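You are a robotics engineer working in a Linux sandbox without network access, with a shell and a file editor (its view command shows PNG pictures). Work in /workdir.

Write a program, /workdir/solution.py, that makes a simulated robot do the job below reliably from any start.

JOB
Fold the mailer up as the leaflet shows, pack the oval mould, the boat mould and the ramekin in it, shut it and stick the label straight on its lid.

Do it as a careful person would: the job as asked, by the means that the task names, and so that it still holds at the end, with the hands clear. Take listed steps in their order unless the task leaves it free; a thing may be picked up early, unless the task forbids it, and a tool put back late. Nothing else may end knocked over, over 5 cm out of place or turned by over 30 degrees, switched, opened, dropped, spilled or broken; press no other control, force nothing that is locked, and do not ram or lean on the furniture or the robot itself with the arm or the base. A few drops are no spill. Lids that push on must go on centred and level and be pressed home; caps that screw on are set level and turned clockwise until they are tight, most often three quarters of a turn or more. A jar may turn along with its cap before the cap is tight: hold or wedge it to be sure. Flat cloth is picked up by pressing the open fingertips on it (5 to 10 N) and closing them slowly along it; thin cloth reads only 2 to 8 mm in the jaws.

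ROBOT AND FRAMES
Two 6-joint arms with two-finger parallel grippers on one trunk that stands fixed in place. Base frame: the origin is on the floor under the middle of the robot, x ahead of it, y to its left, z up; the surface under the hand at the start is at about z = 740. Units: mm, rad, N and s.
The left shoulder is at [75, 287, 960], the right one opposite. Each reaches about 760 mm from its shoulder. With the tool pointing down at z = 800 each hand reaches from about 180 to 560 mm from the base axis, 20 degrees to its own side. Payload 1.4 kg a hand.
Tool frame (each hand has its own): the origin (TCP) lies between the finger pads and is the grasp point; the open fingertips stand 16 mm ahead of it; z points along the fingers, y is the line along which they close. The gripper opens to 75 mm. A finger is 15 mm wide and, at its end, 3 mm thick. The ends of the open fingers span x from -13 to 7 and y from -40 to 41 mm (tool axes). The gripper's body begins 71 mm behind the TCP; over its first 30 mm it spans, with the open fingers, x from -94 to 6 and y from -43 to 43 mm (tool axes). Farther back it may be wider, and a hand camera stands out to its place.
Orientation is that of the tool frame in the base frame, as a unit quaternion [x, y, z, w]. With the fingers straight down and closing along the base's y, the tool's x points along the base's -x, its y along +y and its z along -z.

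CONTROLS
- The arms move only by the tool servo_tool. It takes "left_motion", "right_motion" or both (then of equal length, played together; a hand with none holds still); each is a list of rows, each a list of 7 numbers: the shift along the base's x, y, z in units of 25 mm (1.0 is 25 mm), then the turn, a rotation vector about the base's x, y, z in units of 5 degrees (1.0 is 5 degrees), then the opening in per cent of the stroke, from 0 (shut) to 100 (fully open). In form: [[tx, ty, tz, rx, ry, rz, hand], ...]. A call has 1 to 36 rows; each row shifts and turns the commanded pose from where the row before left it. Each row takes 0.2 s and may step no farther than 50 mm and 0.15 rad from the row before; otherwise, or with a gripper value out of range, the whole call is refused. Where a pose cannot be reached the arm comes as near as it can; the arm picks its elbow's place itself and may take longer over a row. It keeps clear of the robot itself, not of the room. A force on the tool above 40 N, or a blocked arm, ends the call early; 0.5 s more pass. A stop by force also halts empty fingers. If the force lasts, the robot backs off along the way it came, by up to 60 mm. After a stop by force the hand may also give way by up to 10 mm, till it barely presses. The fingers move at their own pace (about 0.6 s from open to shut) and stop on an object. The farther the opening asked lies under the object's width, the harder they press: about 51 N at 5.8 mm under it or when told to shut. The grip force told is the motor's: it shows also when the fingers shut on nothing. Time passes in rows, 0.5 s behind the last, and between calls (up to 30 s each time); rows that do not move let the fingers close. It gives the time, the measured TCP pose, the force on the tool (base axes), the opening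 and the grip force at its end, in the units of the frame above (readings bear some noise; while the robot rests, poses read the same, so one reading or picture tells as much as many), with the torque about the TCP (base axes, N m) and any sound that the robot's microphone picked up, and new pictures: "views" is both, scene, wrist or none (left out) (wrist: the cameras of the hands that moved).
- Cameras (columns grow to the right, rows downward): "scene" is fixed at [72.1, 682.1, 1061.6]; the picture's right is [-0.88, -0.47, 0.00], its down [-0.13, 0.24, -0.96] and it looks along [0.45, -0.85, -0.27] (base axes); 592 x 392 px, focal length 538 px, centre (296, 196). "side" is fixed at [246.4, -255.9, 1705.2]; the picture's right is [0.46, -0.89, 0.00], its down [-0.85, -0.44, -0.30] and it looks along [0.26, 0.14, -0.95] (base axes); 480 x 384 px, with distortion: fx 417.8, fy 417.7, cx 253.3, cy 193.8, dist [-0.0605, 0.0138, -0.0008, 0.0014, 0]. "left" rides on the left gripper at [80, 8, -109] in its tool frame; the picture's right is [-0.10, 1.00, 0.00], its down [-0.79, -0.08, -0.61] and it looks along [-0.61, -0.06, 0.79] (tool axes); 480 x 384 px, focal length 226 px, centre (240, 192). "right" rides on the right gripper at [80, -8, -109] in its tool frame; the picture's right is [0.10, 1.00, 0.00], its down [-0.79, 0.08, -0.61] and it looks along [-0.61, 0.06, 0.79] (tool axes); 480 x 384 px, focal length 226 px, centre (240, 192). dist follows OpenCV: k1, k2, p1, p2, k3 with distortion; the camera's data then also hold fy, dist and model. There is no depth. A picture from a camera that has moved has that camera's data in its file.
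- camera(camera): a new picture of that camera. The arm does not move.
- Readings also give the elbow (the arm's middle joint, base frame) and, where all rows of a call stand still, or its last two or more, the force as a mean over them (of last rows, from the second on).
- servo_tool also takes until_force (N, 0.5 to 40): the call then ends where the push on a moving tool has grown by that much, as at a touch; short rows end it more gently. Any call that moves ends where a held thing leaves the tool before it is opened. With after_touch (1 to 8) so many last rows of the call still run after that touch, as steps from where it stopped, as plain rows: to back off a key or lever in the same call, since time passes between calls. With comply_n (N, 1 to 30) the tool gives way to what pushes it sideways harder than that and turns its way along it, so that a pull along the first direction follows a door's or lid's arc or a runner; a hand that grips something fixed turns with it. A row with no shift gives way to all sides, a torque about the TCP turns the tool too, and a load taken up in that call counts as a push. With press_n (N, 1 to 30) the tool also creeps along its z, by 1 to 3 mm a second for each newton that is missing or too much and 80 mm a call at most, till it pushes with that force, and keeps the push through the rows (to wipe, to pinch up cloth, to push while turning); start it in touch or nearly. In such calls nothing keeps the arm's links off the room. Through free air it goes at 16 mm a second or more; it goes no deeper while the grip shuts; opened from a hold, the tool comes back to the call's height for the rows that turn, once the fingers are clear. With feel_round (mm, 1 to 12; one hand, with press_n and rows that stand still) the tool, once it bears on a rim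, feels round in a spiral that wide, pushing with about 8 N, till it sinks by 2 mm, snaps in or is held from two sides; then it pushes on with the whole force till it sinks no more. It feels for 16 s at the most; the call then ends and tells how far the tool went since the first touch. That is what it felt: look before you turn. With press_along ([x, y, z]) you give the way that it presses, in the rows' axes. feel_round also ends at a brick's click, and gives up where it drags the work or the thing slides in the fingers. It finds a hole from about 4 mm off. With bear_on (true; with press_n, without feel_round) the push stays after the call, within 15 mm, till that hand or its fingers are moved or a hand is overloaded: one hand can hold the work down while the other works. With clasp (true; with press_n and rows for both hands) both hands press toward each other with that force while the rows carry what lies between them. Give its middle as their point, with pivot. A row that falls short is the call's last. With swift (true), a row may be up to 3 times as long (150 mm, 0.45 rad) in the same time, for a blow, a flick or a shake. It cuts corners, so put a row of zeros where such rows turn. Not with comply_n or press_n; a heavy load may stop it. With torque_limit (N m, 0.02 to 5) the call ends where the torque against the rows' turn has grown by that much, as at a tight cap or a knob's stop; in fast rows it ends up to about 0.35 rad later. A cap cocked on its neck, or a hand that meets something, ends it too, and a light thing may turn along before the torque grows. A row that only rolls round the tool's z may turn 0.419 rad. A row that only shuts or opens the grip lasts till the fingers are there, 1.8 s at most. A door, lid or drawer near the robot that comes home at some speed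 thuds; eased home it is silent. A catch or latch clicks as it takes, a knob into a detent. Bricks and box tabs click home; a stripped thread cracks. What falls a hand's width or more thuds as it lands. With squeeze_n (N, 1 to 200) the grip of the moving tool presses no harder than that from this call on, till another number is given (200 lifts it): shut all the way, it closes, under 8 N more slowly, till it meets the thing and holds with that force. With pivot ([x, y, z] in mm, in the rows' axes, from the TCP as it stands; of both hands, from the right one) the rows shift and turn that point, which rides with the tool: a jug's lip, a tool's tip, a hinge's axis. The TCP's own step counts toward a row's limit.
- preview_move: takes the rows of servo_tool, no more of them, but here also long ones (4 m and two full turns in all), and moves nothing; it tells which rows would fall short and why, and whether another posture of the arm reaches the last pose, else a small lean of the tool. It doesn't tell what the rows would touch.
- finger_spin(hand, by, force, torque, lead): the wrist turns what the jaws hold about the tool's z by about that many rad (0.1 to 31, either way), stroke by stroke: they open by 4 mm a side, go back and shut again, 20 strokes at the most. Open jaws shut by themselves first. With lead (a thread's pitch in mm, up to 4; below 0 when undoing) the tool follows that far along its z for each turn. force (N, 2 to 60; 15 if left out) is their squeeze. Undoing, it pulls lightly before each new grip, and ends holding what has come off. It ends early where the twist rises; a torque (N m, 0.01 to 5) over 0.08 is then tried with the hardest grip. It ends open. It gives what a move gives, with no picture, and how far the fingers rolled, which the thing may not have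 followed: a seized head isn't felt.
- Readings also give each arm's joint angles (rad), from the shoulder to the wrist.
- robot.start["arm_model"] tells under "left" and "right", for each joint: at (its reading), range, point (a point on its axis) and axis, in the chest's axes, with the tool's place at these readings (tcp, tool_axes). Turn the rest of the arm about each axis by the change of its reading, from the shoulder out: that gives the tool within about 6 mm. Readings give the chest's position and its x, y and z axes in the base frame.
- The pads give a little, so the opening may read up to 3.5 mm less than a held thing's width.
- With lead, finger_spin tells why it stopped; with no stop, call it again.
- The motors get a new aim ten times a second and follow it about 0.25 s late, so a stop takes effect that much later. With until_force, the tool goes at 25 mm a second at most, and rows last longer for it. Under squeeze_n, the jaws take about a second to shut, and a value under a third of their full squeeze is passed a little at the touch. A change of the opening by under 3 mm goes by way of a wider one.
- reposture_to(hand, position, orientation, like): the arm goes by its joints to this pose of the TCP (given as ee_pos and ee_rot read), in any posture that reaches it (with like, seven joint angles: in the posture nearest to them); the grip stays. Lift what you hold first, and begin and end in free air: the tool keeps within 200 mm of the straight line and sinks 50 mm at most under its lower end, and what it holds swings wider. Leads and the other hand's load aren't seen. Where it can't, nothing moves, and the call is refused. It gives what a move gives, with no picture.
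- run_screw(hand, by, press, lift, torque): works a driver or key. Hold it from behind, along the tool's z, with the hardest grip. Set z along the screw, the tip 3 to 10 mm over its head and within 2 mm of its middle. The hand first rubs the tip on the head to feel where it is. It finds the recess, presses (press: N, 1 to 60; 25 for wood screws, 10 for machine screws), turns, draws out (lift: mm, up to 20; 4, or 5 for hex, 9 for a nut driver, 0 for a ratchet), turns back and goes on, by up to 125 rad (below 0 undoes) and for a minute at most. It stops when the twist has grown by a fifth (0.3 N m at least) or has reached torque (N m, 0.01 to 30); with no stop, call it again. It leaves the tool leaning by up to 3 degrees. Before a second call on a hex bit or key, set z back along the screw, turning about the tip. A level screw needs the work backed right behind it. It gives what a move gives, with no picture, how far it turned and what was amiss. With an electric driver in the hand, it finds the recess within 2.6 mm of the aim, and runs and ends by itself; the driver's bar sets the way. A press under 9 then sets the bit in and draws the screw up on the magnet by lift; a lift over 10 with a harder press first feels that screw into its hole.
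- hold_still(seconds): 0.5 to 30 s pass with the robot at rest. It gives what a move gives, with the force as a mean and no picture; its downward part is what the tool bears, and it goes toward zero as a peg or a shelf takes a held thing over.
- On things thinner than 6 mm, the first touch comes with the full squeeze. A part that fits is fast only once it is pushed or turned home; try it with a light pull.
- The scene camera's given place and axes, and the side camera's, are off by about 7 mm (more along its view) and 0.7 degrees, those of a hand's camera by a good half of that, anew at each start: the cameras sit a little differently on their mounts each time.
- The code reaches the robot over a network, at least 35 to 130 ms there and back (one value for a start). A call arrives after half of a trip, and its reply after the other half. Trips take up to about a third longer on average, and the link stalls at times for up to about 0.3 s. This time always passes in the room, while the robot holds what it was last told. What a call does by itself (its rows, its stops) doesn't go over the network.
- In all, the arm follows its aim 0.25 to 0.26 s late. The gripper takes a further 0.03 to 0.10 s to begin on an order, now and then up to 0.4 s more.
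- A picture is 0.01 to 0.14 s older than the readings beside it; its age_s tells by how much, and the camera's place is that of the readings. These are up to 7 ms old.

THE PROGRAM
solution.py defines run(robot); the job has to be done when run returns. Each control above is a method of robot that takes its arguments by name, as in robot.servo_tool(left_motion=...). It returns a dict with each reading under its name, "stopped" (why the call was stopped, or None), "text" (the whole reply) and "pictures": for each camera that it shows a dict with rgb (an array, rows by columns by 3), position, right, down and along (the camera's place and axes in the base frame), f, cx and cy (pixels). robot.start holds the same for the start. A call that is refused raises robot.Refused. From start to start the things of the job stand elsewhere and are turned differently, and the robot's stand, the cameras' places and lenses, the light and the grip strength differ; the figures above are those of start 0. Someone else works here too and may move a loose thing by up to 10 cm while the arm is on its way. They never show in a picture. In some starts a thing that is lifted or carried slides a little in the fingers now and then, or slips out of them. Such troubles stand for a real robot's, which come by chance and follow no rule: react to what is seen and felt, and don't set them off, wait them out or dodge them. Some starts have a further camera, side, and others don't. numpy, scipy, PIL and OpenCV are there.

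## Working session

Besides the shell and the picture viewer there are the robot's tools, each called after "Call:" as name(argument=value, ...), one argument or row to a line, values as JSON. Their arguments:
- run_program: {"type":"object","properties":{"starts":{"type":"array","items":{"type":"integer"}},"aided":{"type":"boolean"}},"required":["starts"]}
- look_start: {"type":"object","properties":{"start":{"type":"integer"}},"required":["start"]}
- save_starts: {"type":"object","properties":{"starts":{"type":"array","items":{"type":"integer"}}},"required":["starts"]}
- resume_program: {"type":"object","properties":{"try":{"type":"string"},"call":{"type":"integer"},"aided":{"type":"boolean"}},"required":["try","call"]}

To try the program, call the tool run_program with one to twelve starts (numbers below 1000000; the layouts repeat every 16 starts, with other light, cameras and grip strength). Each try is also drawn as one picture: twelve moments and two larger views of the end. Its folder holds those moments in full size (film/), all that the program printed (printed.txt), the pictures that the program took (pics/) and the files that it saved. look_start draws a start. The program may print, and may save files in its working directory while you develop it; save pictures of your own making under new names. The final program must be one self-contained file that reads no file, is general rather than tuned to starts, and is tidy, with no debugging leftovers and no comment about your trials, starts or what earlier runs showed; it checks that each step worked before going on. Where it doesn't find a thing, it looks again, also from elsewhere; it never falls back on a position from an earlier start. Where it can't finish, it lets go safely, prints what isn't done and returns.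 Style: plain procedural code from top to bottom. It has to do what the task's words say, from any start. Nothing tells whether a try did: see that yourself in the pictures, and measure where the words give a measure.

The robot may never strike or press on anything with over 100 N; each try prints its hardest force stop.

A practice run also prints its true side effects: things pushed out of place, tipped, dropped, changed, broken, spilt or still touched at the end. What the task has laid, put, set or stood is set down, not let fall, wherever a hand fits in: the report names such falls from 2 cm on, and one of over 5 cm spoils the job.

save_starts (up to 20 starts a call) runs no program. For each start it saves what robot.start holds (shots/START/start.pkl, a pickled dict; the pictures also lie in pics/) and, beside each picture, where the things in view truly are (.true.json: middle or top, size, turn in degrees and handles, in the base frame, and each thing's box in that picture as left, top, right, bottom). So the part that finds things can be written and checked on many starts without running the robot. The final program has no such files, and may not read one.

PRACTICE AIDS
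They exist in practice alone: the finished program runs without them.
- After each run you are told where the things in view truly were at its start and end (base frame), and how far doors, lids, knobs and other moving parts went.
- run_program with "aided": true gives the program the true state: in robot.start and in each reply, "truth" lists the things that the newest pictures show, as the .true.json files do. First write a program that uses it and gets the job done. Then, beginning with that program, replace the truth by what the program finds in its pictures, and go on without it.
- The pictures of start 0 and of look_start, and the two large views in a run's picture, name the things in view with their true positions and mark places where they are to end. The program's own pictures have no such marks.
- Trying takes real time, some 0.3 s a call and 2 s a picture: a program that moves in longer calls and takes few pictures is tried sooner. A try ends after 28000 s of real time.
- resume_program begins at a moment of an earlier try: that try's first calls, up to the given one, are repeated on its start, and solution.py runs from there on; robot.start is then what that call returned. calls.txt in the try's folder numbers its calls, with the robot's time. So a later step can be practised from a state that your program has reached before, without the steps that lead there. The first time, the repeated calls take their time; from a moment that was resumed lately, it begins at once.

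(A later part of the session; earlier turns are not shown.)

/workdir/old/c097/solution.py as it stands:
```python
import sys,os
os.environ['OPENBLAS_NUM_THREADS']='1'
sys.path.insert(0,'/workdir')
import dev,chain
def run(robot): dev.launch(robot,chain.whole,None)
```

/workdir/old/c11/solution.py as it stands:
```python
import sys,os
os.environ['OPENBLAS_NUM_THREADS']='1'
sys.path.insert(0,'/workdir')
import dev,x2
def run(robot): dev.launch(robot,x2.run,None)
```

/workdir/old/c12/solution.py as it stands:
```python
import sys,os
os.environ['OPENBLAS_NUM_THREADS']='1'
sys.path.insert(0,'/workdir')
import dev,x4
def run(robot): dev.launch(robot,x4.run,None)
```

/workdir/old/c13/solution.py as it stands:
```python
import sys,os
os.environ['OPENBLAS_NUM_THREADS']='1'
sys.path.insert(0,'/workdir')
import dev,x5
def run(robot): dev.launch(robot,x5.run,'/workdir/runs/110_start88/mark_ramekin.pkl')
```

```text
truly, at the start (base frame, mm): mailer middle [403.0, -59.0, 741.0], turned -123.0 degrees; oval mould middle [344.0, -502.0, 749.0], turned 21.0 degrees; mailer inside top [406.0, -61.0, 743.0], turned -123.0 degrees; boat mould middle [375.0, 155.0, 748.0], turned -144.0 degrees; ramekin middle [597.0, 59.0, 751.0], turned 32.0 degrees; label middle [503.0, -471.0, 815.0], turned -82.0 degrees; mailer front wall middle [336.0, -15.0, 741.0], turned to 0.0 degrees (shut 90.0, open 0.0); mailer right inner wall middle [304.0, -210.0, 741.0], turned to -0.0 degrees (shut 90.0, open 0.0); mailer left front ear middle [396.0, 74.0, 741.0], turned to -0.0 degrees (shut 90.0, open 0.0); mailer right wall top middle [321.0, -184.0, 741.0], turned to -0.0 degrees (shut 90.0, open 0.0); mailer right front ear middle [278.0, -105.0, 741.0], turned to -0.0 degrees (shut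 90.0, open 0.0); mailer right outer wall middle [339.0, -157.0, 741.0], turned to -0.0 degrees (shut 90.0, open 0.0); mailer right back ear middle [410.0, -192.0, 741.0], turned to 0.0 degrees (shut 90.0, open 0.0); mailer left outer wall middle [467.0, 40.0, 741.0], turned to -0.0 degrees (shut 90.0, open 0.0); mailer right lid wing middle [483.0, -228.0, 741.0], turned to 0.0 degrees (shut 90.0, open 0.0); mailer left wall top middle [485.0, 67.0, 741.0], turned to -0.0 degrees (shut 90.0, open 0.0)
truly, at the end (base frame, mm): mailer middle [402.0, -46.0, 741.0], turned -89.0 degrees; oval mould middle [404.0, -4.0, 752.0], turned 90.0 degrees; mailer inside top [406.0, -46.0, 743.0], turned -89.0 degrees; boat mould middle [397.0, -98.0, 751.0], turned -96.0 degrees; ramekin middle [417.0, -56.0, 754.0], turned -83.0 degrees; label middle [406.0, -70.0, 800.0], turned -89.0 degrees; mailer right wall top middle [403.0, -132.0, 800.0], turned to 84.6 degrees (shut 90.0, open 0.0); plain silver cup middle [318.0, 250.0, 753.0], turned -128.0 degrees; mailer right front ear middle [371.0, -132.0, 771.0], turned to 89.4 degrees (shut 90.0, open 0.0); mailer right outer wall middle [403.0, -135.0, 771.0], turned to 89.5 degrees (shut 90.0, open 0.0); mailer right lid wing middle [403.0, -122.0, 776.0], turned to 92.7 degrees (shut 90.0, open 0.0); fluted gold cup middle [394.0, 250.0, 753.0], turned -128.0 degrees; mailer right inner wall middle [402.0, -128.0, 772.0], turned to 94.6 degrees (shut 90.0, open 0.0); plain silver cup middle [318.0, 325.0, 753.0], turned -141.0 degrees; mailer right back ear middle [431.0, -131.0, 769.0], turned to 89.5 degrees (shut 90.0, open 0.0); fluted gold cup middle [394.0, 325.0, 753.0], turned -141.0 degrees
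truly, parts that move: mailer front wall turns from 90 (shut) to 0 (open) degrees: 0 at the start, -0.3 to 160.8 on the way, 85.1 at the end; mailer right inner wall turns from 90 (shut) to 0 (open) degrees: -0 at the start, -0.1 to 111.8 on the way, 94.6 at the end; mailer left front ear turns from 90 (shut) to 0 (open) degrees: -0 at the start, -76.4 to 164 on the way, 89.4 at the end; mailer right wall top turns from 90 (shut) to 0 (open) degrees: -0 at the start, -0 to 98.7 on the way, 84.6 at the end; mailer right front ear turns from 90 (shut) to 0 (open) degrees: -0 at the start, -76.4 to 165 on the way, 89.4 at the end; mailer right outer wall turns from 90 (shut) to 0 (open) degrees: -0 at the start, -0 to 90.2 on the way, 89.5 at the end; mailer right back ear turns from 90 (shut) to 0 (open) degrees: 0 at the start, -70.2 to 172 on the way, 89.5 at the end; mailer left outer wall turns from 90 (shut) to 0 (open) degrees: -0 at the start, -0.2 to 90.5 on the way, 89.5 at the end
The mailer is folded, packed, shut and labelled.

start 132: the program ran to its end; ended at 1320 s after 761 calls; force stops 0; side effects: none; picture: runs/117_start132/film.png
truly, at the start (base frame, mm): mailer middle [435.0, 0.0, 741.0], turned -70.0 degrees; oval mould middle [453.0, -289.0, 749.0], turned 83.0 degrees; mailer inside top [439.0, 2.0, 743.0], turned -70.0 degrees; boat mould middle [370.0, 246.0, 748.0], turned 138.0 degrees; ramekin middle [561.0, 153.0, 754.0], turned -17.0 degrees; label middle [568.0, -385.0, 815.0], turned -93.0 degrees; mailer left front ear middle [324.0, 74.0, 741.0], turned to -0.0 degrees (shut 90.0, open 0.0); mailer left wall top middle [383.0, 141.0, 741.0], turned to 0.0 degrees (shut 90.0, open 0.0); mailer left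 outer wall middle [394.0, 111.0, 741.0], turned to 0.0 degrees (shut 90.0, open 0.0); mailer left inner wall middle [372.0, 170.0, 741.0], turned to 0.0 degrees (shut 90.0, open 0.0); mailer front wall middle [360.0, -27.0, 741.0], turned to -0.0 degrees (shut 90.0, open 0.0); mailer right front ear middle [398.0, -128.0, 741.0], turned to -0.0 degrees (shut 90.0, open 0.0); mailer left back ear middle [472.0, 128.0, 741.0], turned to 0.0 degrees (shut 90.0, open 0.0); mailer right wall top middle [487.0, -140.0, 741.0], turned to -0.0 degrees (shut 90.0, open 0.0); mailer right inner wall middle [498.0, -170.0, 741.0], turned to -0.0 degrees (shut 90.0, open 0.0); mailer right outer wall middle [476.0, -110.0, 741.0], turned to -0.0 degrees (shut 90.0, open 0.0)
truly, at the end (base frame, mm): mailer middle [385.0, 2.0, 741.0], turned -90.0 degrees; oval mould middle [392.0, 47.0, 752.0], turned 97.0 degrees; mailer inside top [389.0, 2.0, 743.0], turned -90.0 degrees; boat mould middle [387.0, -48.0, 751.0], turned 80.0 degrees; ramekin middle [399.0, -6.0, 754.0], turned 163.0 degrees; label middle [384.0, -17.0, 799.0], turned -90.0 degrees; mailer right wall top middle [385.0, -84.0, 799.0], turned to 93.3 degrees (shut 90.0, open 0.0); mailer right front ear middle [353.0, -83.0, 771.0], turned to 89.4 degrees (shut 90.0, open 0.0); mailer right outer wall middle [384.0, -87.0, 771.0], turned to 89.5 degrees (shut 90.0, open 0.0); mailer left wall top middle [385.0, 87.0, 799.0], turned to 94.0 degrees (shut 90.0, open 0.0); mailer right lid wing middle [385.0, -75.0, 776.0], turned to 92.2 degrees (shut 90.0, open 0.0); mailer right inner wall middle [385.0, -80.0, 771.0], turned to 85.9 degrees (shut 90.0, open 0.0); plain silver cup middle [368.0, 350.0, 753.0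], turned -128.0 degrees; mailer right back ear middle [413.0, -84.0, 769.0], turned to 89.5 degrees (shut 90.0, open 0.0); mailer left front ear middle [354.0, 87.0, 771.0], turned to 89.4 degrees (shut 90.0, open 0.0); mailer left outer wall middle [385.0, 90.0, 771.0], turned to 89.5 degrees (shut 90.0, open 0.0)
truly, parts that move: mailer left front ear turns from 90 (shut) to 0 (open) degrees: -0 at the start, -78.8 to 164.9 on the way, 89.4 at the end; mailer left wall top turns from 90 (shut) to 0 (open) degrees: 0 at the start, 0 to 98.9 on the way, 94 at the end; mailer left outer wall turns from 90 (shut) to 0 (open) degrees: 0 at the start, -0.2 to 90.5 on the way, 89.5 at the end; mailer left inner wall turns from 90 (shut) to 0 (open) degrees: 0 at the start, -0.1 to 103.7 on the way, 85.3 at the end; mailer front wall turns from 90 (shut) to 0 (open) degrees: -0 at the start, -0 to 161.4 on the way, 85.1 at the end; mailer right front ear turns from 90 (shut) to 0 (open) degrees: -0 at the start, -78.8 to 164 on the way, 89.4 at the end; mailer left back ear turns from 90 (shut) to 0 (open) degrees: 0 at the start, -47 to 172 on the way, 89.5 at the end; mailer right wall top turns from 90 (shut) to 0 (open) degrees: -0 at the start, -0 to 99.3 on the way, 93.3 at the end
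The mailer is folded, packed, shut and labelled.

start 133: the program ran to its end; ended at 1183 s after 672 calls; force stops 0; side effects: none; picture: runs/117_start133/film.png
truly, at the start (base frame, mm): mailer middle [389.0, -88.0, 741.0], turned -85.0 degrees; oval mould middle [327.0, -413.0, 749.0], turned -169.0 degrees; mailer inside top [393.0, -88.0, 743.0], turned -85.0 degrees; boat mould middle [542.0, 178.0, 748.0], turned 101.0 degrees; ramekin middle [571.0, 95.0, 751.0], turned 87.0 degrees; label middle [509.0, -400.0, 815.0], turned -118.0 degrees; plain silver cup middle [318.0, 375.0, 753.0], turned -141.0 degrees; plain silver cup middle [318.0, 450.0, 753.0], turned -154.0 degrees; mailer right front ear middle [319.0, -202.0, 741.0], turned to -0.0 degrees (shut 90.0, open 0.0); mailer right outer wall middle [399.0, -205.0, 741.0], turned to -0.0 degrees (shut 90.0, open 0.0); mailer right wall top middle [401.0, -237.0, 741.0], turned to -0.0 degrees (shut 90.0, open 0.0); fluted gold cup middle [394.0, 375.0, 753.0], turned -141.0 degrees; fluted gold cup middle [394.0, 450.0, 753.0], turned -154.0 degrees; plain silver cup middle [318.0, 300.0, 753.0], turned -128.0 degrees; mailer right inner wall middle [404.0, -269.0, 741.0], turned to -0.0 degrees (shut 90.0, open 0.0); plain silver cup middle [318.0, 525.0, 753.0], turned -167.0 degrees
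truly, at the end (base frame, mm): mailer middle [395.0, -36.0, 741.0], turned -89.0 degrees; oval mould middle [403.0, 8.0, 752.0], turned -80.0 degrees; mailer inside top [399.0, -36.0, 743.0], turned -89.0 degrees; boat mould middle [399.0, -84.0, 751.0], turned 90.0 degrees; ramekin middle [412.0, -43.0, 754.0], turned -7.0 degrees; label middle [393.0, -58.0, 799.0], turned -89.0 degrees; mailer right wall top middle [397.0, -121.0, 799.0], turned to 93.3 degrees (shut 90.0, open 0.0); mailer right front ear middle [365.0, -121.0, 771.0], turned to 89.4 degrees (shut 90.0, open 0.0); plain silver cup middle [318.0, 300.0, 753.0], turned -128.0 degrees; mailer right outer wall middle [397.0, -124.0, 771.0], turned to 89.5 degrees (shut 90.0, open 0.0); mailer right lid wing middle [398.0, -112.0, 776.0], turned to 93.0 degrees (shut 90.0, open 0.0); mailer right inner wall middle [397.0, -117.0, 771.0], turned to 86.0 degrees (shut 90.0, open 0.0); fluted gold cup middle [394.0, 300.0, 753.0], turned -128.0 degrees; plain silver cup middle [318.0, 375.0, 753.0], turned -141.0 degrees; mailer left wall top middle [394.0, 50.0, 799.0], turned to 93.7 degrees (shut 90.0, open 0.0); mailer lid middle [396.0, -36.0, 797.0], turned to 91.3 degrees (shut 90.0, open 0.0)
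truly, parts that move: mailer right front ear turns from 90 (shut) to 0 (open) degrees: -0 at the start, -77.9 to 165 on the way, 89.4 at the end; mailer right outer wall turns from 90 (shut) to 0 (open) degrees: -0 at the start, -0 to 90.3 on the way, 89.5 at the end; mailer right wall top turns from 90 (shut) to 0 (open) degrees: -0 at the start, -0 to 98.7 on the way, 93.3 at the end; mailer right inner wall turns from 90 (shut) to 0 (open) degrees: -0 at the start, -0.1 to 109.1 on the way, 86 at the end; mailer left inner wall turns from 90 (shut) to 0 (open) degrees: -0 at the start, -0.1 to 109.2 on the way, 85.6 at the end; mailer left wall top turns from 90 (shut) to 0 (open) degrees: -0 at the start, -0 to 98.9 on the way, 93.7 at the end; mailer left front ear turns from 90 (shut) to 0 (open) degrees: -0 at the start, -77.9 to 164.5 on the way, 89.4 at the end; mailer front wall turns from 90 (shut) to 0 (open) degrees: 0 at the start, 0 to 161.1 on the way, 84.8 at the end
The mailer is folded, packed, shut and labelled.
```

```bash
cd /workdir; for d in runs/117_start*; do echo "$d: $(cat $d/printed.txt)"; done
```

```text
runs/117_start122: The mailer is folded, packed, shut and labelled.
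runs/117_start123: The mailer is folded, packed, shut and labelled.
runs/117_start124: The mailer is folded, packed, shut and labelled.
runs/117_start125: The mailer is folded, packed, shut and labelled.
runs/117_start126: The mailer is folded, packed, shut and labelled.
runs/117_start127: The mailer is folded, packed, shut and labelled.
runs/117_start128: The mailer is folded, packed, shut and labelled.
runs/117_start129: The mailer is folded, packed, shut and labelled.
runs/117_start130: The mailer is folded, packed, shut and labelled.
runs/117_start131: The mailer is folded, packed, shut and labelled.
runs/117_start132: The mailer is folded, packed, shut and labelled.
runs/117_start133: The mailer is folded, packed, shut and labelled.
```

```bash
cd /workdir && cmp solution.py fallback3.py && echo same && wc -l solution.py && grep -n "print(\|open(\|import \|truth\|imwrite\|\.save" solution.py | head -60; ls runs | tail -15; ls runs/117_start124
```

```text
same
2823 solution.py
7:from contextlib import suppress
9:import cv2
10:import numpy as np
11:from scipy.ndimage import map_coordinates
12:from scipy.spatial.transform import Rotation as Rot
2127:def reopen(robot, h):
2169:            reopen(robot, RIGHT)
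2816:            print(f"Stopped: {trouble}. Not done: {', '.join(name for _, name in STEPS[k:])}.")
2821:        print('The mailer is folded, packed, shut and labelled.')
116_start119
116_start120
116_start121
117_start122
117_start123
117_start124
117_start125
117_start126
117_start127
117_start128
117_start129
117_start130
117_start131
117_start132
117_start133
calls.txt
film
film.png
pics
printed.txt
solution.py
```

View /workdir/runs/117_start124/film.png

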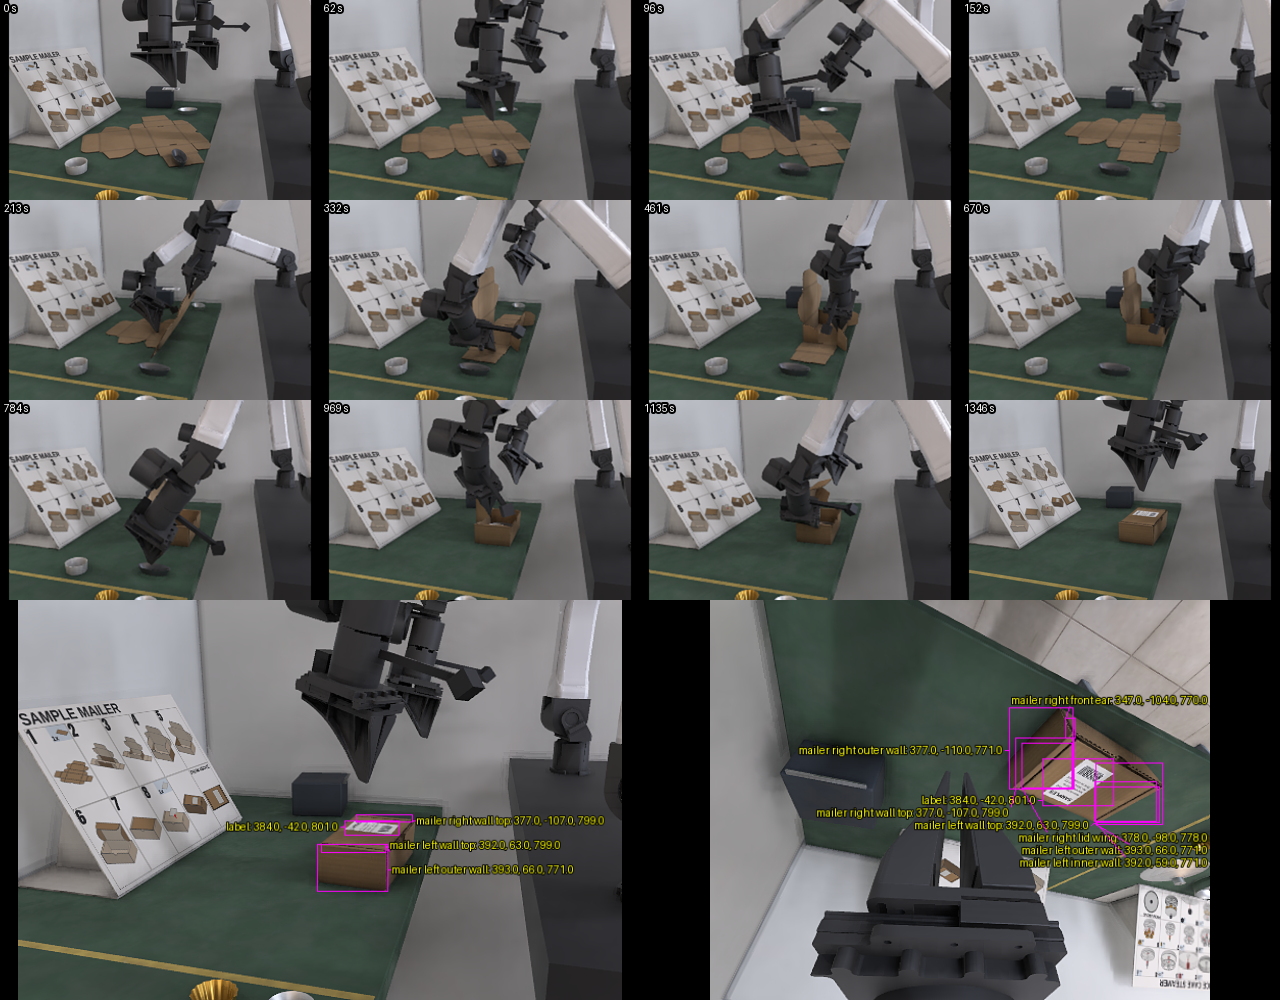

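View /workdir/runs/117_start131/film.png

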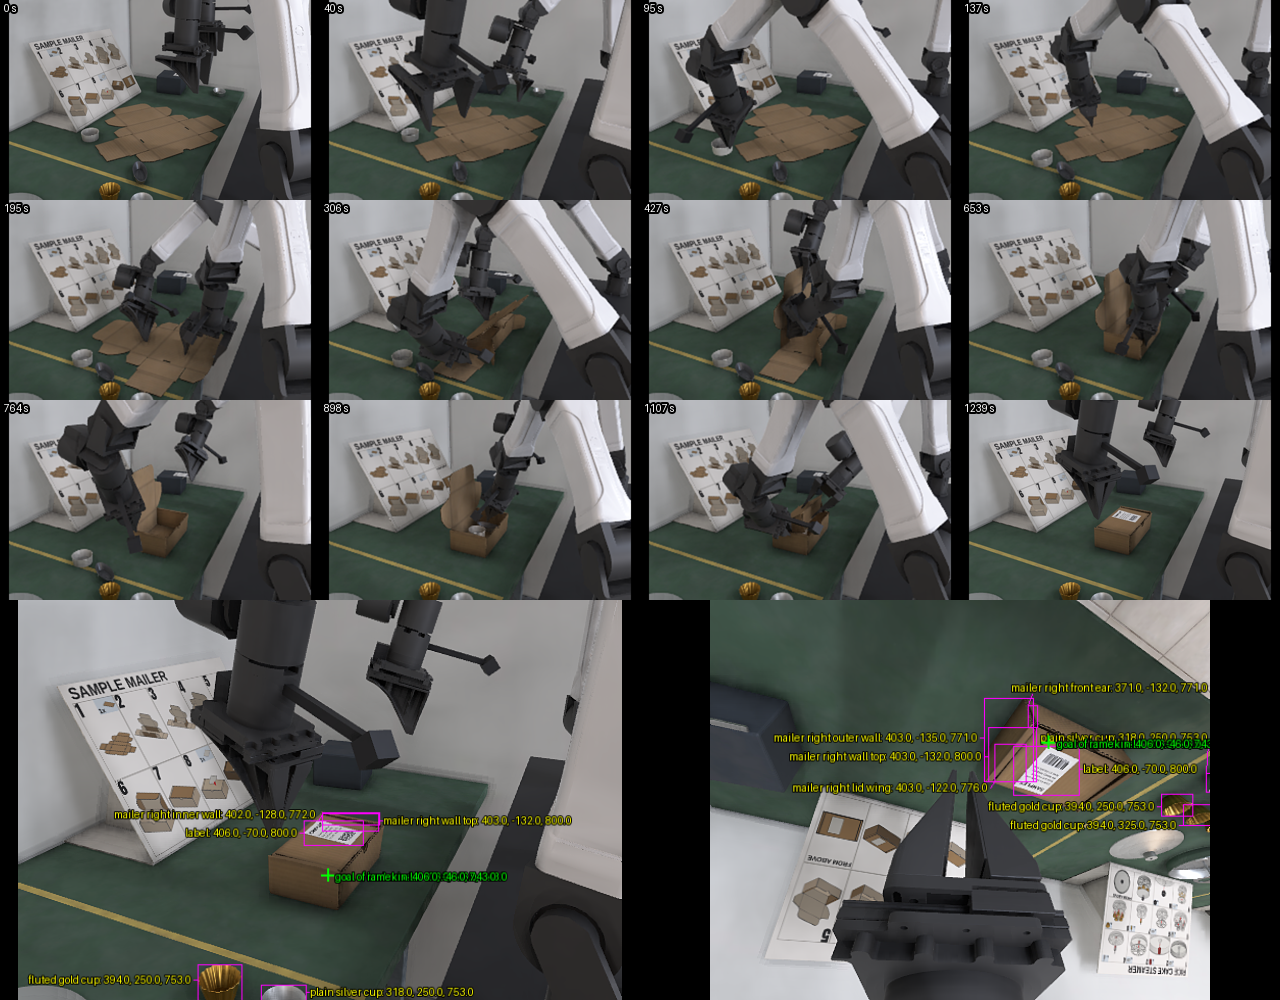

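```bash
cd /workdir; echo; grep -n -i "start\b\|trial\|earlier run\|tried\|debug\|TODO" solution.py | head -40
```

```text
333:def track(h, poses, grip=None, F=(0, 0, 0), step=25, rstep=0.1, still=1, start=None):
336:    T0 = S[h]['aim'] if start is None else start
1426:    start = np.array([ang.get(n, 0.0) for n in names])
1434:        return frames(dict(zip(names, start + x[9:]))), inv(moved(x)) @ nudge(v['C'], x[3:9])
1441:                                                             60), moved(x), dict(zip(names, start + x[9:])), model(x)[1]
2243:    tried = [(0, 0, 0)]
2245:        if np.abs(np.subtract(tried, p)).max(1).min() < min(13 + need + len(tried) / 5, 15 + 2 * need):
2247:        tried.append(p)
2249:        if len(tried) > 500:
2400:    for out, start, end in ((14, 49, 24), (28, -62, -53)):
2405:        middle = (start + 2 * end) / 3
2406:        run_keys(robot, h, spot(5, start, 95), spot(5, start, 35), step=15, tol=2)
2407:        run_keys(robot, h, spot(5, start, 35), spot(5, start, 12), step=8, tol=2)
2408:        run_keys(robot, h, spot(5, start, 12), spot(39, start, 12), step=6, tol=2)
2409:        run_keys(robot, h, spot(39, start, 12), spot(14, start, 12), spot(14, end, 12), step=6, tol=2)
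2532:    start = S['box']
2533:    holds = {h: drag_hold(h, [start, goal]) for h in HANDS}
2540:        travel(robot, h, T(h, start, 60), 0)
2541:    play(robot, {h: track(h, [T(h, start, 10)]) for h in HANDS})
2544:         {h: track(h, [T(h, start)], step=5, still=0) + [(T(h, start), 0, np.array([0, 0, -F]))] * 2 for h in HANDS})
2545:    way = {h: at(goal, spots[h]) - at(start, spots[h]) for h in HANDS}
2549:        play(robot, {h: [(T(h, blend(start, goal, t)), 0, pull[h] - [0, 0, F]) for t in [*steps, 1]] for h in HANDS})
2811:    begin(robot.start)
```

```bash
cd /workdir && sed -n 1,40p solution.py && echo ... && sed -n 2560,2823p solution.py
```

```text
"""Fold a cardboard mailer, pack two moulds and a ramekin in it, shut it and label it.

The hand cameras first calibrate both arms against the flat blank; all else is found in their pictures as well.
Units are mm, N and degrees (joint angles: rad). Poses are 4 x 4 matrices. The box's frame has its origin in the
middle of the base, X from the front wall to the back wall, Y to the left and Z up.
"""
from contextlib import suppress

import cv2
import numpy as np
from scipy.ndimage import map_coordinates
from scipy.spatial.transform import Rotation as Rot


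# ----------------------------------------------------------------------------------------------------------------------
# Poses and the arms' kinematics
# ----------------------------------------------------------------------------------------------------------------------

SIDE = {'left': 1, 'right': -1}
JOINT_MIN = np.array([-2.583, -1.535, 0.035, -1.535, 0.035, -2.059])
JOINT_MAX = np.array([3.019, 2.059, 3.054, 1.535, 3.106, 2.059])
JOINT_HOME = np.array([0, 0, np.pi / 2, 0, np.pi / 2, 0])


def rotation(v):
    """The matrix of a rotation vector."""
    a = np.sqrt(v[0] * v[0] + v[1] * v[1] + v[2] * v[2])
    if a < 1e-12:
        return np.eye(3)
    x, y, z = v[0] / a, v[1] / a, v[2] / a
    K = np.array([[0, -z, y], [z, 0, -x], [-y, x, 0]])
    return np.eye(3) + np.sin(a) * K + (1 - np.cos(a)) * K @ K


def rotation_vector(R):
    """The rotation vector of a matrix."""
    return Rot.from_matrix(R).as_rotvec()


def pose(R, p):
...
def straighten(robot):
    """Bring the blank to its first place, with its front wall toward the robot."""
    see_blank(robot, LEFT)
    for beyond in (1.15, 1.3, 1.6, 2, 2):
        d = inv(S['first']) @ S['box']
        if abs(d[0, 3]) < 7 and abs(d[1, 3]) < 12 and abs(heading(d)) < 4:
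            return
        travel(robot, LEFT, rest(LEFT))
        drag(robot, blend(S['box'], S['first'], beyond))
        travel(robot, RIGHT, rest(RIGHT))
        see_blank(robot, LEFT)


def prepare(robot):
    """Calibrate the arms, find the things and make room."""
    calibrate(robot)
    survey(robot)
    choose_places()
    clear_way(robot)


# ----------------------------------------------------------------------------------------------------------------------
# The first bend of the front wall
# ----------------------------------------------------------------------------------------------------------------------


def rub_key(t, N, steep):
    """The fingertip that lifts the blank's front edge by friction, raised by t about the back crease."""
    c, s = cos_sin(t)
    return key((steep, 12, 90), [51.5 - 160 * c, 24, 160 * s - 0.5], 75, (N * c + 1.2 * s, 0, 1.2 * c - N * s))


def lift_key(t):
    """The same fingertip once the edge rests on its pad."""
    x, z = under(51.5, 160, t, 18, ramp(t, [35, 60], [16, 24]))
    c, s = cos_sin(t)
    N = ramp(t, [35, 50], [3.5, 1.2])
    return key((18, 20, 90), [x, 24, z], ramp(t, [40, 60], [75, 30]), (N * c, 0, 0.3 * N * s))


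def held_key(t, w):
    """The fingers on the front wall while the base stands at the angle t."""
    c, s = cos_sin(t)
    return key((18, 20, 90), [39.8 - 103 * c, 24, 33 + 103 * s], w)


PIN = key((-17, 50, 60), [92, -24, 3])  # pins the back wall to the table


def unpin(robot):
    """Lift the right hand off the back wall."""
    run_keys(robot, RIGHT, offset(PIN, z=12), key((0, 42, 70), [105, 90, 70]), key((5, 40, 90), [60, 150, 130]),
             step=20)


def touch_edge(robot, k, N):
    """Set the fingertip on the table before the front edge and slide it up against the edge."""
    run_keys(robot, LEFT, offset(k, -7, 0, 25), offset(k, -7, 0, 8), side=-1, step=10, tol=1.5)
    run_keys(robot, LEFT, offset(k, -7, 0, 8), loaded(offset(k, -7), (0, 0, -4)), side=-1, step=4)
    run_keys(robot, LEFT, loaded(offset(k, -7), (0, 0, -4)), loaded(k, (N + 1, 0, -3)), side=-1, step=2, still=2)


def lift_base(robot, N):
    """Raise the blank's front half about the back crease; tells whether the fingers then hold the front wall."""
    steep = np.clip((S['box'][0, 3] - 318) / 1.8, 4, 18)
    k = unloaded(rub_key(0, 0, steep))
    travel(robot, LEFT, key_pose(LEFT, offset(k, -3, 0, 70), -1)[0], 75)
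    travel(robot, RIGHT, key_pose(RIGHT, offset(PIN, z=55))[0], 0)
    press(robot, RIGHT, PIN[:3], PIN[3:5], 21)
    touch_edge(robot, k, N)
    run_keys(robot, LEFT, *[rub_key(t, N, steep) for t in (0, 2, 4, 8, 16, 25)], side=-1, step=6)
    run_keys(robot, LEFT, *[rub_key(t, n, steep) for t, n in ((25, N), (16, N), (9, N - 1))], offset(k, -7, 0, 22),
             side=-1, step=6)
    touch_edge(robot, k, N - 1)
    run_keys(robot, LEFT, *[rub_key(t, N, steep) for t in (0, 2, 4, 8, 14, 20)], lift_key(35), side=-1, step=6)
    run_keys(robot, LEFT, *[lift_key(t) for t in np.linspace(35, 62, 6)], held_key(66, 25), held_key(66, 10),
             held_key(66, 0), side=-1, step=10, still=3)
    unpin(robot)
    return on_card(LEFT)


def prefold(robot):
    """Bend the front wall up by lifting the base with it and laying the base down again."""
    for N in (5 if S['first'][0, 3] < S['edge'] + 100 else 6.5, 6.5, 8, 7, 8):
        straighten(robot)
        if lift_base(robot, N):
            break
        travel(robot, RIGHT, rest(RIGHT))
    else:
        raise RuntimeError('the front edge cannot be lifted')
    for _ in range(3):
        run_keys(robot, LEFT, *[offset(held_key(t, 0), ramp(t, [0, 20, 57, 66], [-7, -12, -12, 0]))
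                                for t in np.linspace(66, 0, 8)], side=-1, step=12)
        if observe(robot, RIGHT, front=68, back=27) < 14:
            break
        travel(robot, RIGHT, key_pose(RIGHT, offset(PIN, z=55))[0], 0)
        press(robot, RIGHT, PIN[:3], PIN[3:5], 21)
        run_keys(robot, LEFT, *[held_key(t, 0) for t in np.linspace(0, 66, 8)], side=-1, step=12)
        unpin(robot)
    else:
        raise RuntimeError('the back wall stays flat')
    carry(robot, LEFT, S['work'])


# ----------------------------------------------------------------------------------------------------------------------
# The label
# ----------------------------------------------------------------------------------------------------------------------


def pinch_pose(B, x, z, y=0):
    """The tool's pose for a flat pinch at the near end of a label that lies along B's x."""
    Rm = rotation([0, np.radians(36), 0]) @ tool_pose(S['skew'], 90, -90, [0, 0, 0])[:3, :3]
    return B @ pose(Rm, np.array([x, y, z]) - Rm @ TIP)


def label_place():
    """The label's pose on the shut lid."""
    return S['box'] @ shifted(np.eye(4), [0, -17.5, 61])


def arc(a):
    """The pinch on the label's near end while its far end lies on the lid, a degrees below."""
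    return pinch_pose(label_place(), 26 - 57 * cos_sin(a)[0], 57 * cos_sin(a)[1] + 6)


def seek_label(robot):
    """Look for the label on its feeder."""
    for dist in (230, 290):
        for T in lookouts(RIGHT, S['label'][:3, 3], dist):
            travel(robot, RIGHT, T, 75)
            B = find_label(look(robot, RIGHT))
            if B is not None:
                S['label'] = B
                return
    raise RuntimeError('the label is not to be seen')


def take_label(robot):
    """Pinch the end of the label that stands out of the feeder and peel the label off."""
    for _ in range(3):
        seek_label(robot)
        B = S['label']
        travel(robot, RIGHT, pinch_pose(B, -75, 70, 10), 24)
        go(robot, RIGHT, pinch_pose(B, -62, 18, 8), step=15)
        B = fit_label(look(robot, RIGHT), B, (9, 5, 4, 2, 2))
        if B is None:
            go(robot, RIGHT, pinch_pose(S['label'], -75, 70, 10))
            continue
        go(robot, RIGHT, pinch_pose(B, -44, 5), step=10, tol=1.5)
        go(robot, RIGHT, pinch_pose(B, -29, 4), step=5, tol=1)
        jaw(robot, RIGHT, 0)
        go(robot, RIGHT, pinch_pose(B, -27, 20), pinch_pose(B, -28, 45), pinch_pose(B, -40, 80), step=6)
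        go(robot, RIGHT, pinch_pose(B, -85, 80), step=15)
        if fit_label(look(robot, RIGHT), B) is None:
            return
        jaw(robot, RIGHT, 24)
    raise RuntimeError('the label does not come off the feeder')


ABOVE = key((-4, 20, 90), [40, 40, 170])  # looks at the lid


def see_label(robot, due, least):
    """Where the left hand's camera sees the label, in the frame where it is due."""
    v = look(robot, LEFT)
    seen = fit_label(v, due, (20, 14, 9, 5, 3, 2), least, 0.15)
    if seen is not None:
        d = inv(due) @ seen
        return shifted(turned(np.degrees(np.arctan2(-d[0, 1], d[1, 1]))), [d[0, 3], d[1, 3], 0])


def lay_label(robot):
    """Touch the label's far end to the lid, roll the rest down, and draw the fingers out while the other hand pins
    it.
    """
    held = inv(pinch_pose(np.eye(4), 0, 0)) @ pose(rotation([0, np.radians(36), 0]),
                                                   [0, 0, 0]) @ shifted(np.eye(4), [29, 0, 0])
    a = -4, 28, 90
    aside = key(a, [40, 130, 140])
    observe(robot, LEFT, slack=9)
    run_keys(robot, LEFT, OUT, aside)
    travel(robot, RIGHT, raised(arc(38), 45))
    go(robot, RIGHT, raised(arc(38), 14), step=12, tol=1)
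    run_keys(robot, LEFT, aside, ABOVE, step=25)
    slip = see_label(robot, true_pose(RIGHT) @ held, 0.3)
    trim = np.eye(4)
    if slip is not None:
        slip[:2, 3] -= np.clip(slip[:2, 3], -5, 5)
        trim = held @ inv(slip) @ inv(held)
    go(robot, RIGHT, raised(arc(38), 10) @ trim, step=5, tol=1)
    go(robot, RIGHT, *[arc(t) @ trim for t in (38, 28, 16, 4)], step=4)
    press(robot, LEFT, a, [25, -20], 14, z=60)
    jaw(robot, RIGHT, 8)
    T = S[RIGHT]['aim']
    go(robot, RIGHT, shifted(T, from_box([-24, 0, 0])), step=2)
    run_keys(robot, LEFT, key(a, [25, -20, 60]), key(a, [28, -20, 85]), ABOVE, aside, step=20)
    go(robot, RIGHT, shifted(T, from_box([-35, -30, 45])), step=15)
    travel(robot, RIGHT, rest(RIGHT))
    run_keys(robot, LEFT, aside, ABOVE, key(a, [15, -20, 85]), step=25)
    for x in (9, -9, -28):
        run_keys(robot, LEFT, key(a, [at_box(LEFT)[0], -20, 72]), key(a, [x, -20, 72]), key(a, [x, -20, 60]),
                 key(a, [x, -20, 60], 0, (0, 0, -9)), step=6, still=2)
    run_keys(robot, LEFT, key(a, [-28, -20, 75]), ABOVE, step=20)
    off = see_label(robot, label_place(), 0.6)
    run_keys(robot, LEFT, ABOVE, aside, step=25)
    if off is None:
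        raise RuntimeError('the label is not seen on the lid')
    if np.abs(off[:2, 3]).max() > 20 or abs(heading(off)) > 10:
        raise RuntimeError('the label has stuck askew')


def stick_label(robot):
    """Take the label and stick it on the lid."""
    for skew in (-30, -26, -22):
        S['skew'] = skew
        if reach(RIGHT, shifted(arc(38), [0, 25, 14])) is not None:
            break
    take_label(robot)
    lay_label(robot)


# ----------------------------------------------------------------------------------------------------------------------
# The job
# ----------------------------------------------------------------------------------------------------------------------

STEPS = [(prepare, 'finding the things'), (prefold, 'bending the front wall'), (fold_walls, 'front and back wall'),
         (fold_ears, 'the four ears'), (fold_sides, 'the side walls'), (pack_moulds, 'packing'),
         (fold_wings, "the lid's wings"), (shut_lid, 'shutting the lid'), (stick_label, 'the label')]


def let_go(robot):
    """Put a held mould back, and take the fingers off the box."""
    for h in HANDS:
        if S[h].get('load'):
            travel(robot, h, raised(S[h]['taken'], 35))
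            go(robot, h, S[h]['taken'], step=5, learn=False)
            release(robot, h, PINCH)
        elif tip(h)[2] < TABLE + 170:
            back_off(robot, h, max(S[h]['grip'], 25))


def withdraw(robot):
    """Bring both hands to rest, clear of everything."""
    for h in HANDS:
        if 'table' in S:
            travel(robot, h, rest(h))


def run(robot):
    """Do the job step by step, and stop safely where a step cannot be done."""
    S.clear()
    begin(robot.start)
    for k, (step, _) in enumerate(STEPS):
        try:
            step(robot)
        except (RuntimeError, np.linalg.LinAlgError, robot.Refused) as trouble:
            print(f"Stopped: {trouble}. Not done: {', '.join(name for _, name in STEPS[k:])}.")
            with suppress(RuntimeError, robot.Refused):
                let_go(robot)
            break
    else:
        print('The mailer is folded, packed, shut and labelled.')
    with suppress(RuntimeError, robot.Refused):
        withdraw(robot)
```

Call:
run_program(
  starts=[134,135,136,137,138,139,140,141,150,151,152,153],
)

```text
start 134: the program ran to its end; ended at 1350 s after 774 calls; force stops 0; side effects: none; picture: runs/118_start134/film.png
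truly, at the start (base frame, mm): mailer middle [393.0, -22.0, 741.0], turned -92.0 degrees; oval mould middle [298.0, -469.0, 749.0], turned -139.0 degrees; mailer inside top [397.0, -22.0, 743.0], turned -92.0 degrees; boat mould middle [447.0, 225.0, 748.0], turned 81.0 degrees; ramekin middle [594.0, 95.0, 753.0], turned -46.0 degrees; label middle [503.0, -381.0, 815.0], turned -74.0 degrees; mailer left front ear middle [319.0, 89.0, 741.0], turned to -0.0 degrees (shut 90.0, open 0.0); mailer left outer wall middle [398.0, 96.0, 741.0], turned to -0.0 degrees (shut 90.0, open 0.0); mailer left wall top middle [399.0, 128.0, 741.0], turned to -0.0 degrees (shut 90.0, open 0.0); mailer front wall middle [313.0, -18.0, 741.0], turned to 0.0 degrees (shut 90.0, open 0.0); mailer right inner wall middle [386.0, -203.0, 741.0], turned to 0.0 degrees (shut 90.0, open 0.0); mailer left inner wall middle [401.0, 159.0, 741.0], turned to -0.0 degrees (shut 90.0, open 0.0); mailer right wall top middle [387.0, -171.0, 741.0], turned to 0.0 degrees (shut 90.0, open 0.0); mailer right front ear middle [310.0, -126.0, 741.0], turned to -0.0 degrees (shut 90.0, open 0.0); mailer right outer wall middle [388.0, -139.0, 741.0], turned to -0.0 degrees (shut 90.0, open 0.0); mailer left back ear middle [477.0, 82.0, 741.0], turned to 0.0 degrees (shut 90.0, open 0.0)
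truly, at the end (base frame, mm): mailer middle [392.0, -42.0, 741.0], turned -89.0 degrees; oval mould middle [398.0, 1.0, 752.0], turned -82.0 degrees; mailer inside top [396.0, -42.0, 743.0], turned -89.0 degrees; ramekin middle [407.0, -51.0, 754.0], turned 176.0 degrees; label middle [398.0, -64.0, 799.0], turned -89.0 degrees; mailer right wall top middle [394.0, -127.0, 799.0], turned to 92.2 degrees (shut 90.0, open 0.0); mailer right front ear middle [363.0, -128.0, 771.0], turned to 89.4 degrees (shut 90.0, open 0.0); mailer right outer wall middle [394.0, -130.0, 771.0], turned to 89.5 degrees (shut 90.0, open 0.0); mailer right lid wing middle [395.0, -118.0, 776.0], turned to 91.8 degrees (shut 90.0, open 0.0); mailer right inner wall middle [394.0, -123.0, 771.0], turned to 87.1 degrees (shut 90.0, open 0.0); plain silver cup middle [318.0, 300.0, 753.0], turned -128.0 degrees; mailer right back ear middle [422.0, -126.0, 769.0], turned to 89.5 degrees (shut 90.0, open 0.0); fluted gold cup middle [394.0, 300.0, 753.0], turned -128.0 degrees; mailer lid middle [393.0, -42.0, 797.0], turned to 91.3 degrees (shut 90.0, open 0.0); plain silver cup middle [318.0, 375.0, 753.0], turned -141.0 degrees; mailer front wall middle [338.0, -43.0, 770.0], turned to 85.0 degrees (shut 90.0, open 0.0)
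truly, parts that move: mailer left front ear turns from 90 (shut) to 0 (open) degrees: -0 at the start, -76.8 to 164.7 on the way, 89.4 at the end; mailer left outer wall turns from 90 (shut) to 0 (open) degrees: -0 at the start, -0.2 to 90.5 on the way, 89.5 at the end; mailer left wall top turns from 90 (shut) to 0 (open) degrees: -0 at the start, -0 to 98.3 on the way, 94 at the end; mailer front wall turns from 90 (shut) to 0 (open) degrees: 0 at the start, -0.1 to 160.8 on the way, 85 at the end; mailer right inner wall turns from 90 (shut) to 0 (open) degrees: 0 at the start, 0 to 108.1 on the way, 87.1 at the end; mailer left inner wall turns from 90 (shut) to 0 (open) degrees: -0 at the start, -0.1 to 110.6 on the way, 85.3 at the end; mailer right wall top turns from 90 (shut) to 0 (open) degrees: 0 at the start, 0 to 99 on the way, 92.2 at the end; mailer right front ear turns from 90 (shut) to 0 (open) degrees: -0 at the start, -76.8 to 164.7 on the way, 89.4 at the end
The mailer is folded, packed, shut and labelled.

start 135: the program ran to its end; ended at 1347 s after 784 calls; force stops 0; side effects: none; picture: runs/118_start135/film.png
truly, at the start (base frame, mm): mailer middle [430.0, -10.0, 741.0], turned -94.0 degrees; oval mould middle [424.0, -350.0, 749.0], turned 65.0 degrees; mailer inside top [434.0, -10.0, 743.0], turned -94.0 degrees; boat mould middle [415.0, 253.0, 748.0], turned -109.0 degrees; ramekin middle [595.0, 158.0, 751.0], turned -118.0 degrees; label middle [545.0, -293.0, 815.0], turned -79.0 degrees; mailer left front ear middle [359.0, 103.0, 741.0], turned to -0.0 degrees (shut 90.0, open 0.0); mailer right inner wall middle [416.0, -191.0, 741.0], turned to -0.0 degrees (shut 90.0, open 0.0); mailer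 right front ear middle [342.0, -111.0, 741.0], turned to -0.0 degrees (shut 90.0, open 0.0); mailer right wall top middle [418.0, -159.0, 741.0], turned to -0.0 degrees (shut 90.0, open 0.0); mailer right outer wall middle [421.0, -127.0, 741.0], turned to -0.0 degrees (shut 90.0, open 0.0); mailer front wall middle [350.0, -4.0, 741.0], turned to 0.0 degrees (shut 90.0, open 0.0); mailer left outer wall middle [438.0, 107.0, 741.0], turned to -0.0 degrees (shut 90.0, open 0.0); mailer left wall top middle [441.0, 140.0, 741.0], turned to -0.0 degrees (shut 90.0, open 0.0); mailer left inner wall middle [443.0, 171.0, 741.0], turned to -0.0 degrees (shut 90.0, open 0.0); mailer right back ear middle [500.0, -123.0, 741.0], turned to 0.0 degrees (shut 90.0, open 0.0)
truly, at the end (base frame, mm): mailer middle [385.0, 27.0, 741.0], turned -87.0 degrees; oval mould middle [390.0, 69.0, 752.0], turned 100.0 degrees; mailer inside top [389.0, 27.0, 743.0], turned -87.0 degrees; boat mould middle [393.0, -25.0, 751.0], turned -96.0 degrees; ramekin middle [399.0, 17.0, 754.0], turned 105.0 degrees; label middle [386.0, 8.0, 799.0], turned -87.0 degrees; mailer left wall top middle [381.0, 112.0, 799.0], turned to 93.7 degrees (shut 90.0, open 0.0); mailer left front ear middle [350.0, 111.0, 771.0], turned to 89.4 degrees (shut 90.0, open 0.0); mailer left outer wall middle [381.0, 116.0, 771.0], turned to 89.5 degrees (shut 90.0, open 0.0); mailer left lid wing middle [383.0, 104.0, 776.0], turned to 92.0 degrees (shut 90.0, open 0.0); mailer left inner wall middle [381.0, 109.0, 771.0], turned to 85.6 degrees (shut 90.0, open 0.0); mailer left back ear middle [410.0, 114.0, 769.0], turned to 89.5 degrees (shut 90.0, open 0.0); plain silver cup middle [368.0, 350.0, 753.0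], turned -128.0 degrees; mailer right wall top middle [389.0, -58.0, 799.0], turned to 93.4 degrees (shut 90.0, open 0.0); mailer right front ear middle [358.0, -59.0, 771.0], turned to 89.4 degrees (shut 90.0, open 0.0); mailer right outer wall middle [389.0, -61.0, 771.0], turned to 89.5 degrees (shut 90.0, open 0.0)
truly, parts that move: mailer left front ear turns from 90 (shut) to 0 (open) degrees: -0 at the start, -78.8 to 164.9 on the way, 89.4 at the end; mailer right inner wall turns from 90 (shut) to 0 (open) degrees: -0 at the start, -0.1 to 102.1 on the way, 85.9 at the end; mailer right front ear turns from 90 (shut) to 0 (open) degrees: -0 at the start, -78.8 to 164.7 on the way, 89.4 at the end; mailer right wall top turns from 90 (shut) to 0 (open) degrees: -0 at the start, -0 to 99.1 on the way, 93.4 at the end; mailer right outer wall turns from 90 (shut) to 0 (open) degrees: -0 at the start, -0 to 90.4 on the way, 89.5 at the end; mailer front wall turns from 90 (shut) to 0 (open) degrees: 0 at the start, 0 to 161.7 on the way, 85.1 at the end; mailer left outer wall turns from 90 (shut) to 0 (open) degrees: -0 at the start, -0.2 to 90.5 on the way, 89.5 at the end; mailer left wall top turns from 90 (shut) to 0 (open) degrees: -0 at the start, -0 to 98.5 on the way, 93.7 at the end
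The mailer is folded, packed, shut and labelled.

start 136: the program ran to its end; ended at 1189 s after 680 calls; force stops 1, the hardest at 40 N; side effects: none; picture: runs/118_start136/film.png
truly, at the start (base frame, mm): mailer middle [275.0, -117.0, 741.0], turned -90.0 degrees; oval mould middle [281.0, -426.0, 749.0], turned -66.0 degrees; mailer inside top [279.0, -117.0, 743.0], turned -90.0 degrees; boat mould middle [511.0, 170.0, 748.0], turned 128.0 degrees; ramekin middle [419.0, 116.0, 751.0], turned -2.0 degrees; label middle [448.0, -364.0, 815.0], turned -71.0 degrees; mailer left outer wall middle [275.0, 1.0, 741.0], turned to -0.0 degrees (shut 90.0, open 0.0); mailer left wall top middle [275.0, 33.0, 741.0], turned to -0.0 degrees (shut 90.0, open 0.0); mailer right outer wall middle [276.0, -234.0, 741.0], turned to -0.0 degrees (shut 90.0, open 0.0); mailer right wall top middle [276.0, -267.0, 741.0], turned to -0.0 degrees (shut 90.0, open 0.0); mailer right back ear middle [355.0, -224.0, 741.0], turned to 0.0 degrees (shut 90.0, open 0.0); mailer left inner wall middle [275.0, 65.0, 741.0], turned to -0.0 degrees (shut 90.0, open 0.0); mailer right inner wall middle [276.0, -298.0, 741.0], turned to -0.0 degrees (shut 90.0, open 0.0); mailer left front ear middle [196.0, -10.0, 741.0], turned to -0.0 degrees (shut 90.0, open 0.0); mailer left back ear middle [354.0, -9.0, 741.0], turned to 0.0 degrees (shut 90.0, open 0.0); mailer right front ear middle [197.0, -225.0, 741.0], turned to -0.0 degrees (shut 90.0, open 0.0)
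truly, at the end (base frame, mm): mailer middle [381.0, -34.0, 741.0], turned -91.0 degrees; oval mould middle [389.0, 10.0, 752.0], turned -84.0 degrees; mailer inside top [385.0, -34.0, 743.0], turned -91.0 degrees; boat mould middle [381.0, -83.0, 751.0], turned 91.0 degrees; label middle [378.0, -56.0, 799.0], turned -92.0 degrees; mailer right wall top middle [380.0, -119.0, 799.0], turned to 93.2 degrees (shut 90.0, open 0.0); mailer right front ear middle [348.0, -119.0, 771.0], turned to 89.4 degrees (shut 90.0, open 0.0); mailer right outer wall middle [380.0, -123.0, 771.0], turned to 89.5 degrees (shut 90.0, open 0.0); mailer right lid wing middle [381.0, -110.0, 776.0], turned to 91.9 degrees (shut 90.0, open 0.0); mailer right inner wall middle [380.0, -115.0, 771.0], turned to 86.1 degrees (shut 90.0, open 0.0); fluted gold cup middle [344.0, 300.0, 753.0], turned -128.0 degrees; plain silver cup middle [268.0, 300.0, 753.0], turned -128.0 degrees; mailer right back ear middle [408.0, -120.0, 769.0], turned to 89.5 degrees (shut 90.0, open 0.0); mailer left wall top middle [383.0, 51.0, 799.0], turned to 94.0 degrees (shut 90.0, open 0.0); mailer lid middle [382.0, -34.0, 797.0], turned to 91.3 degrees (shut 90.0, open 0.0); fluted gold cup middle [344.0, 375.0, 753.0], turned -141.0 degrees
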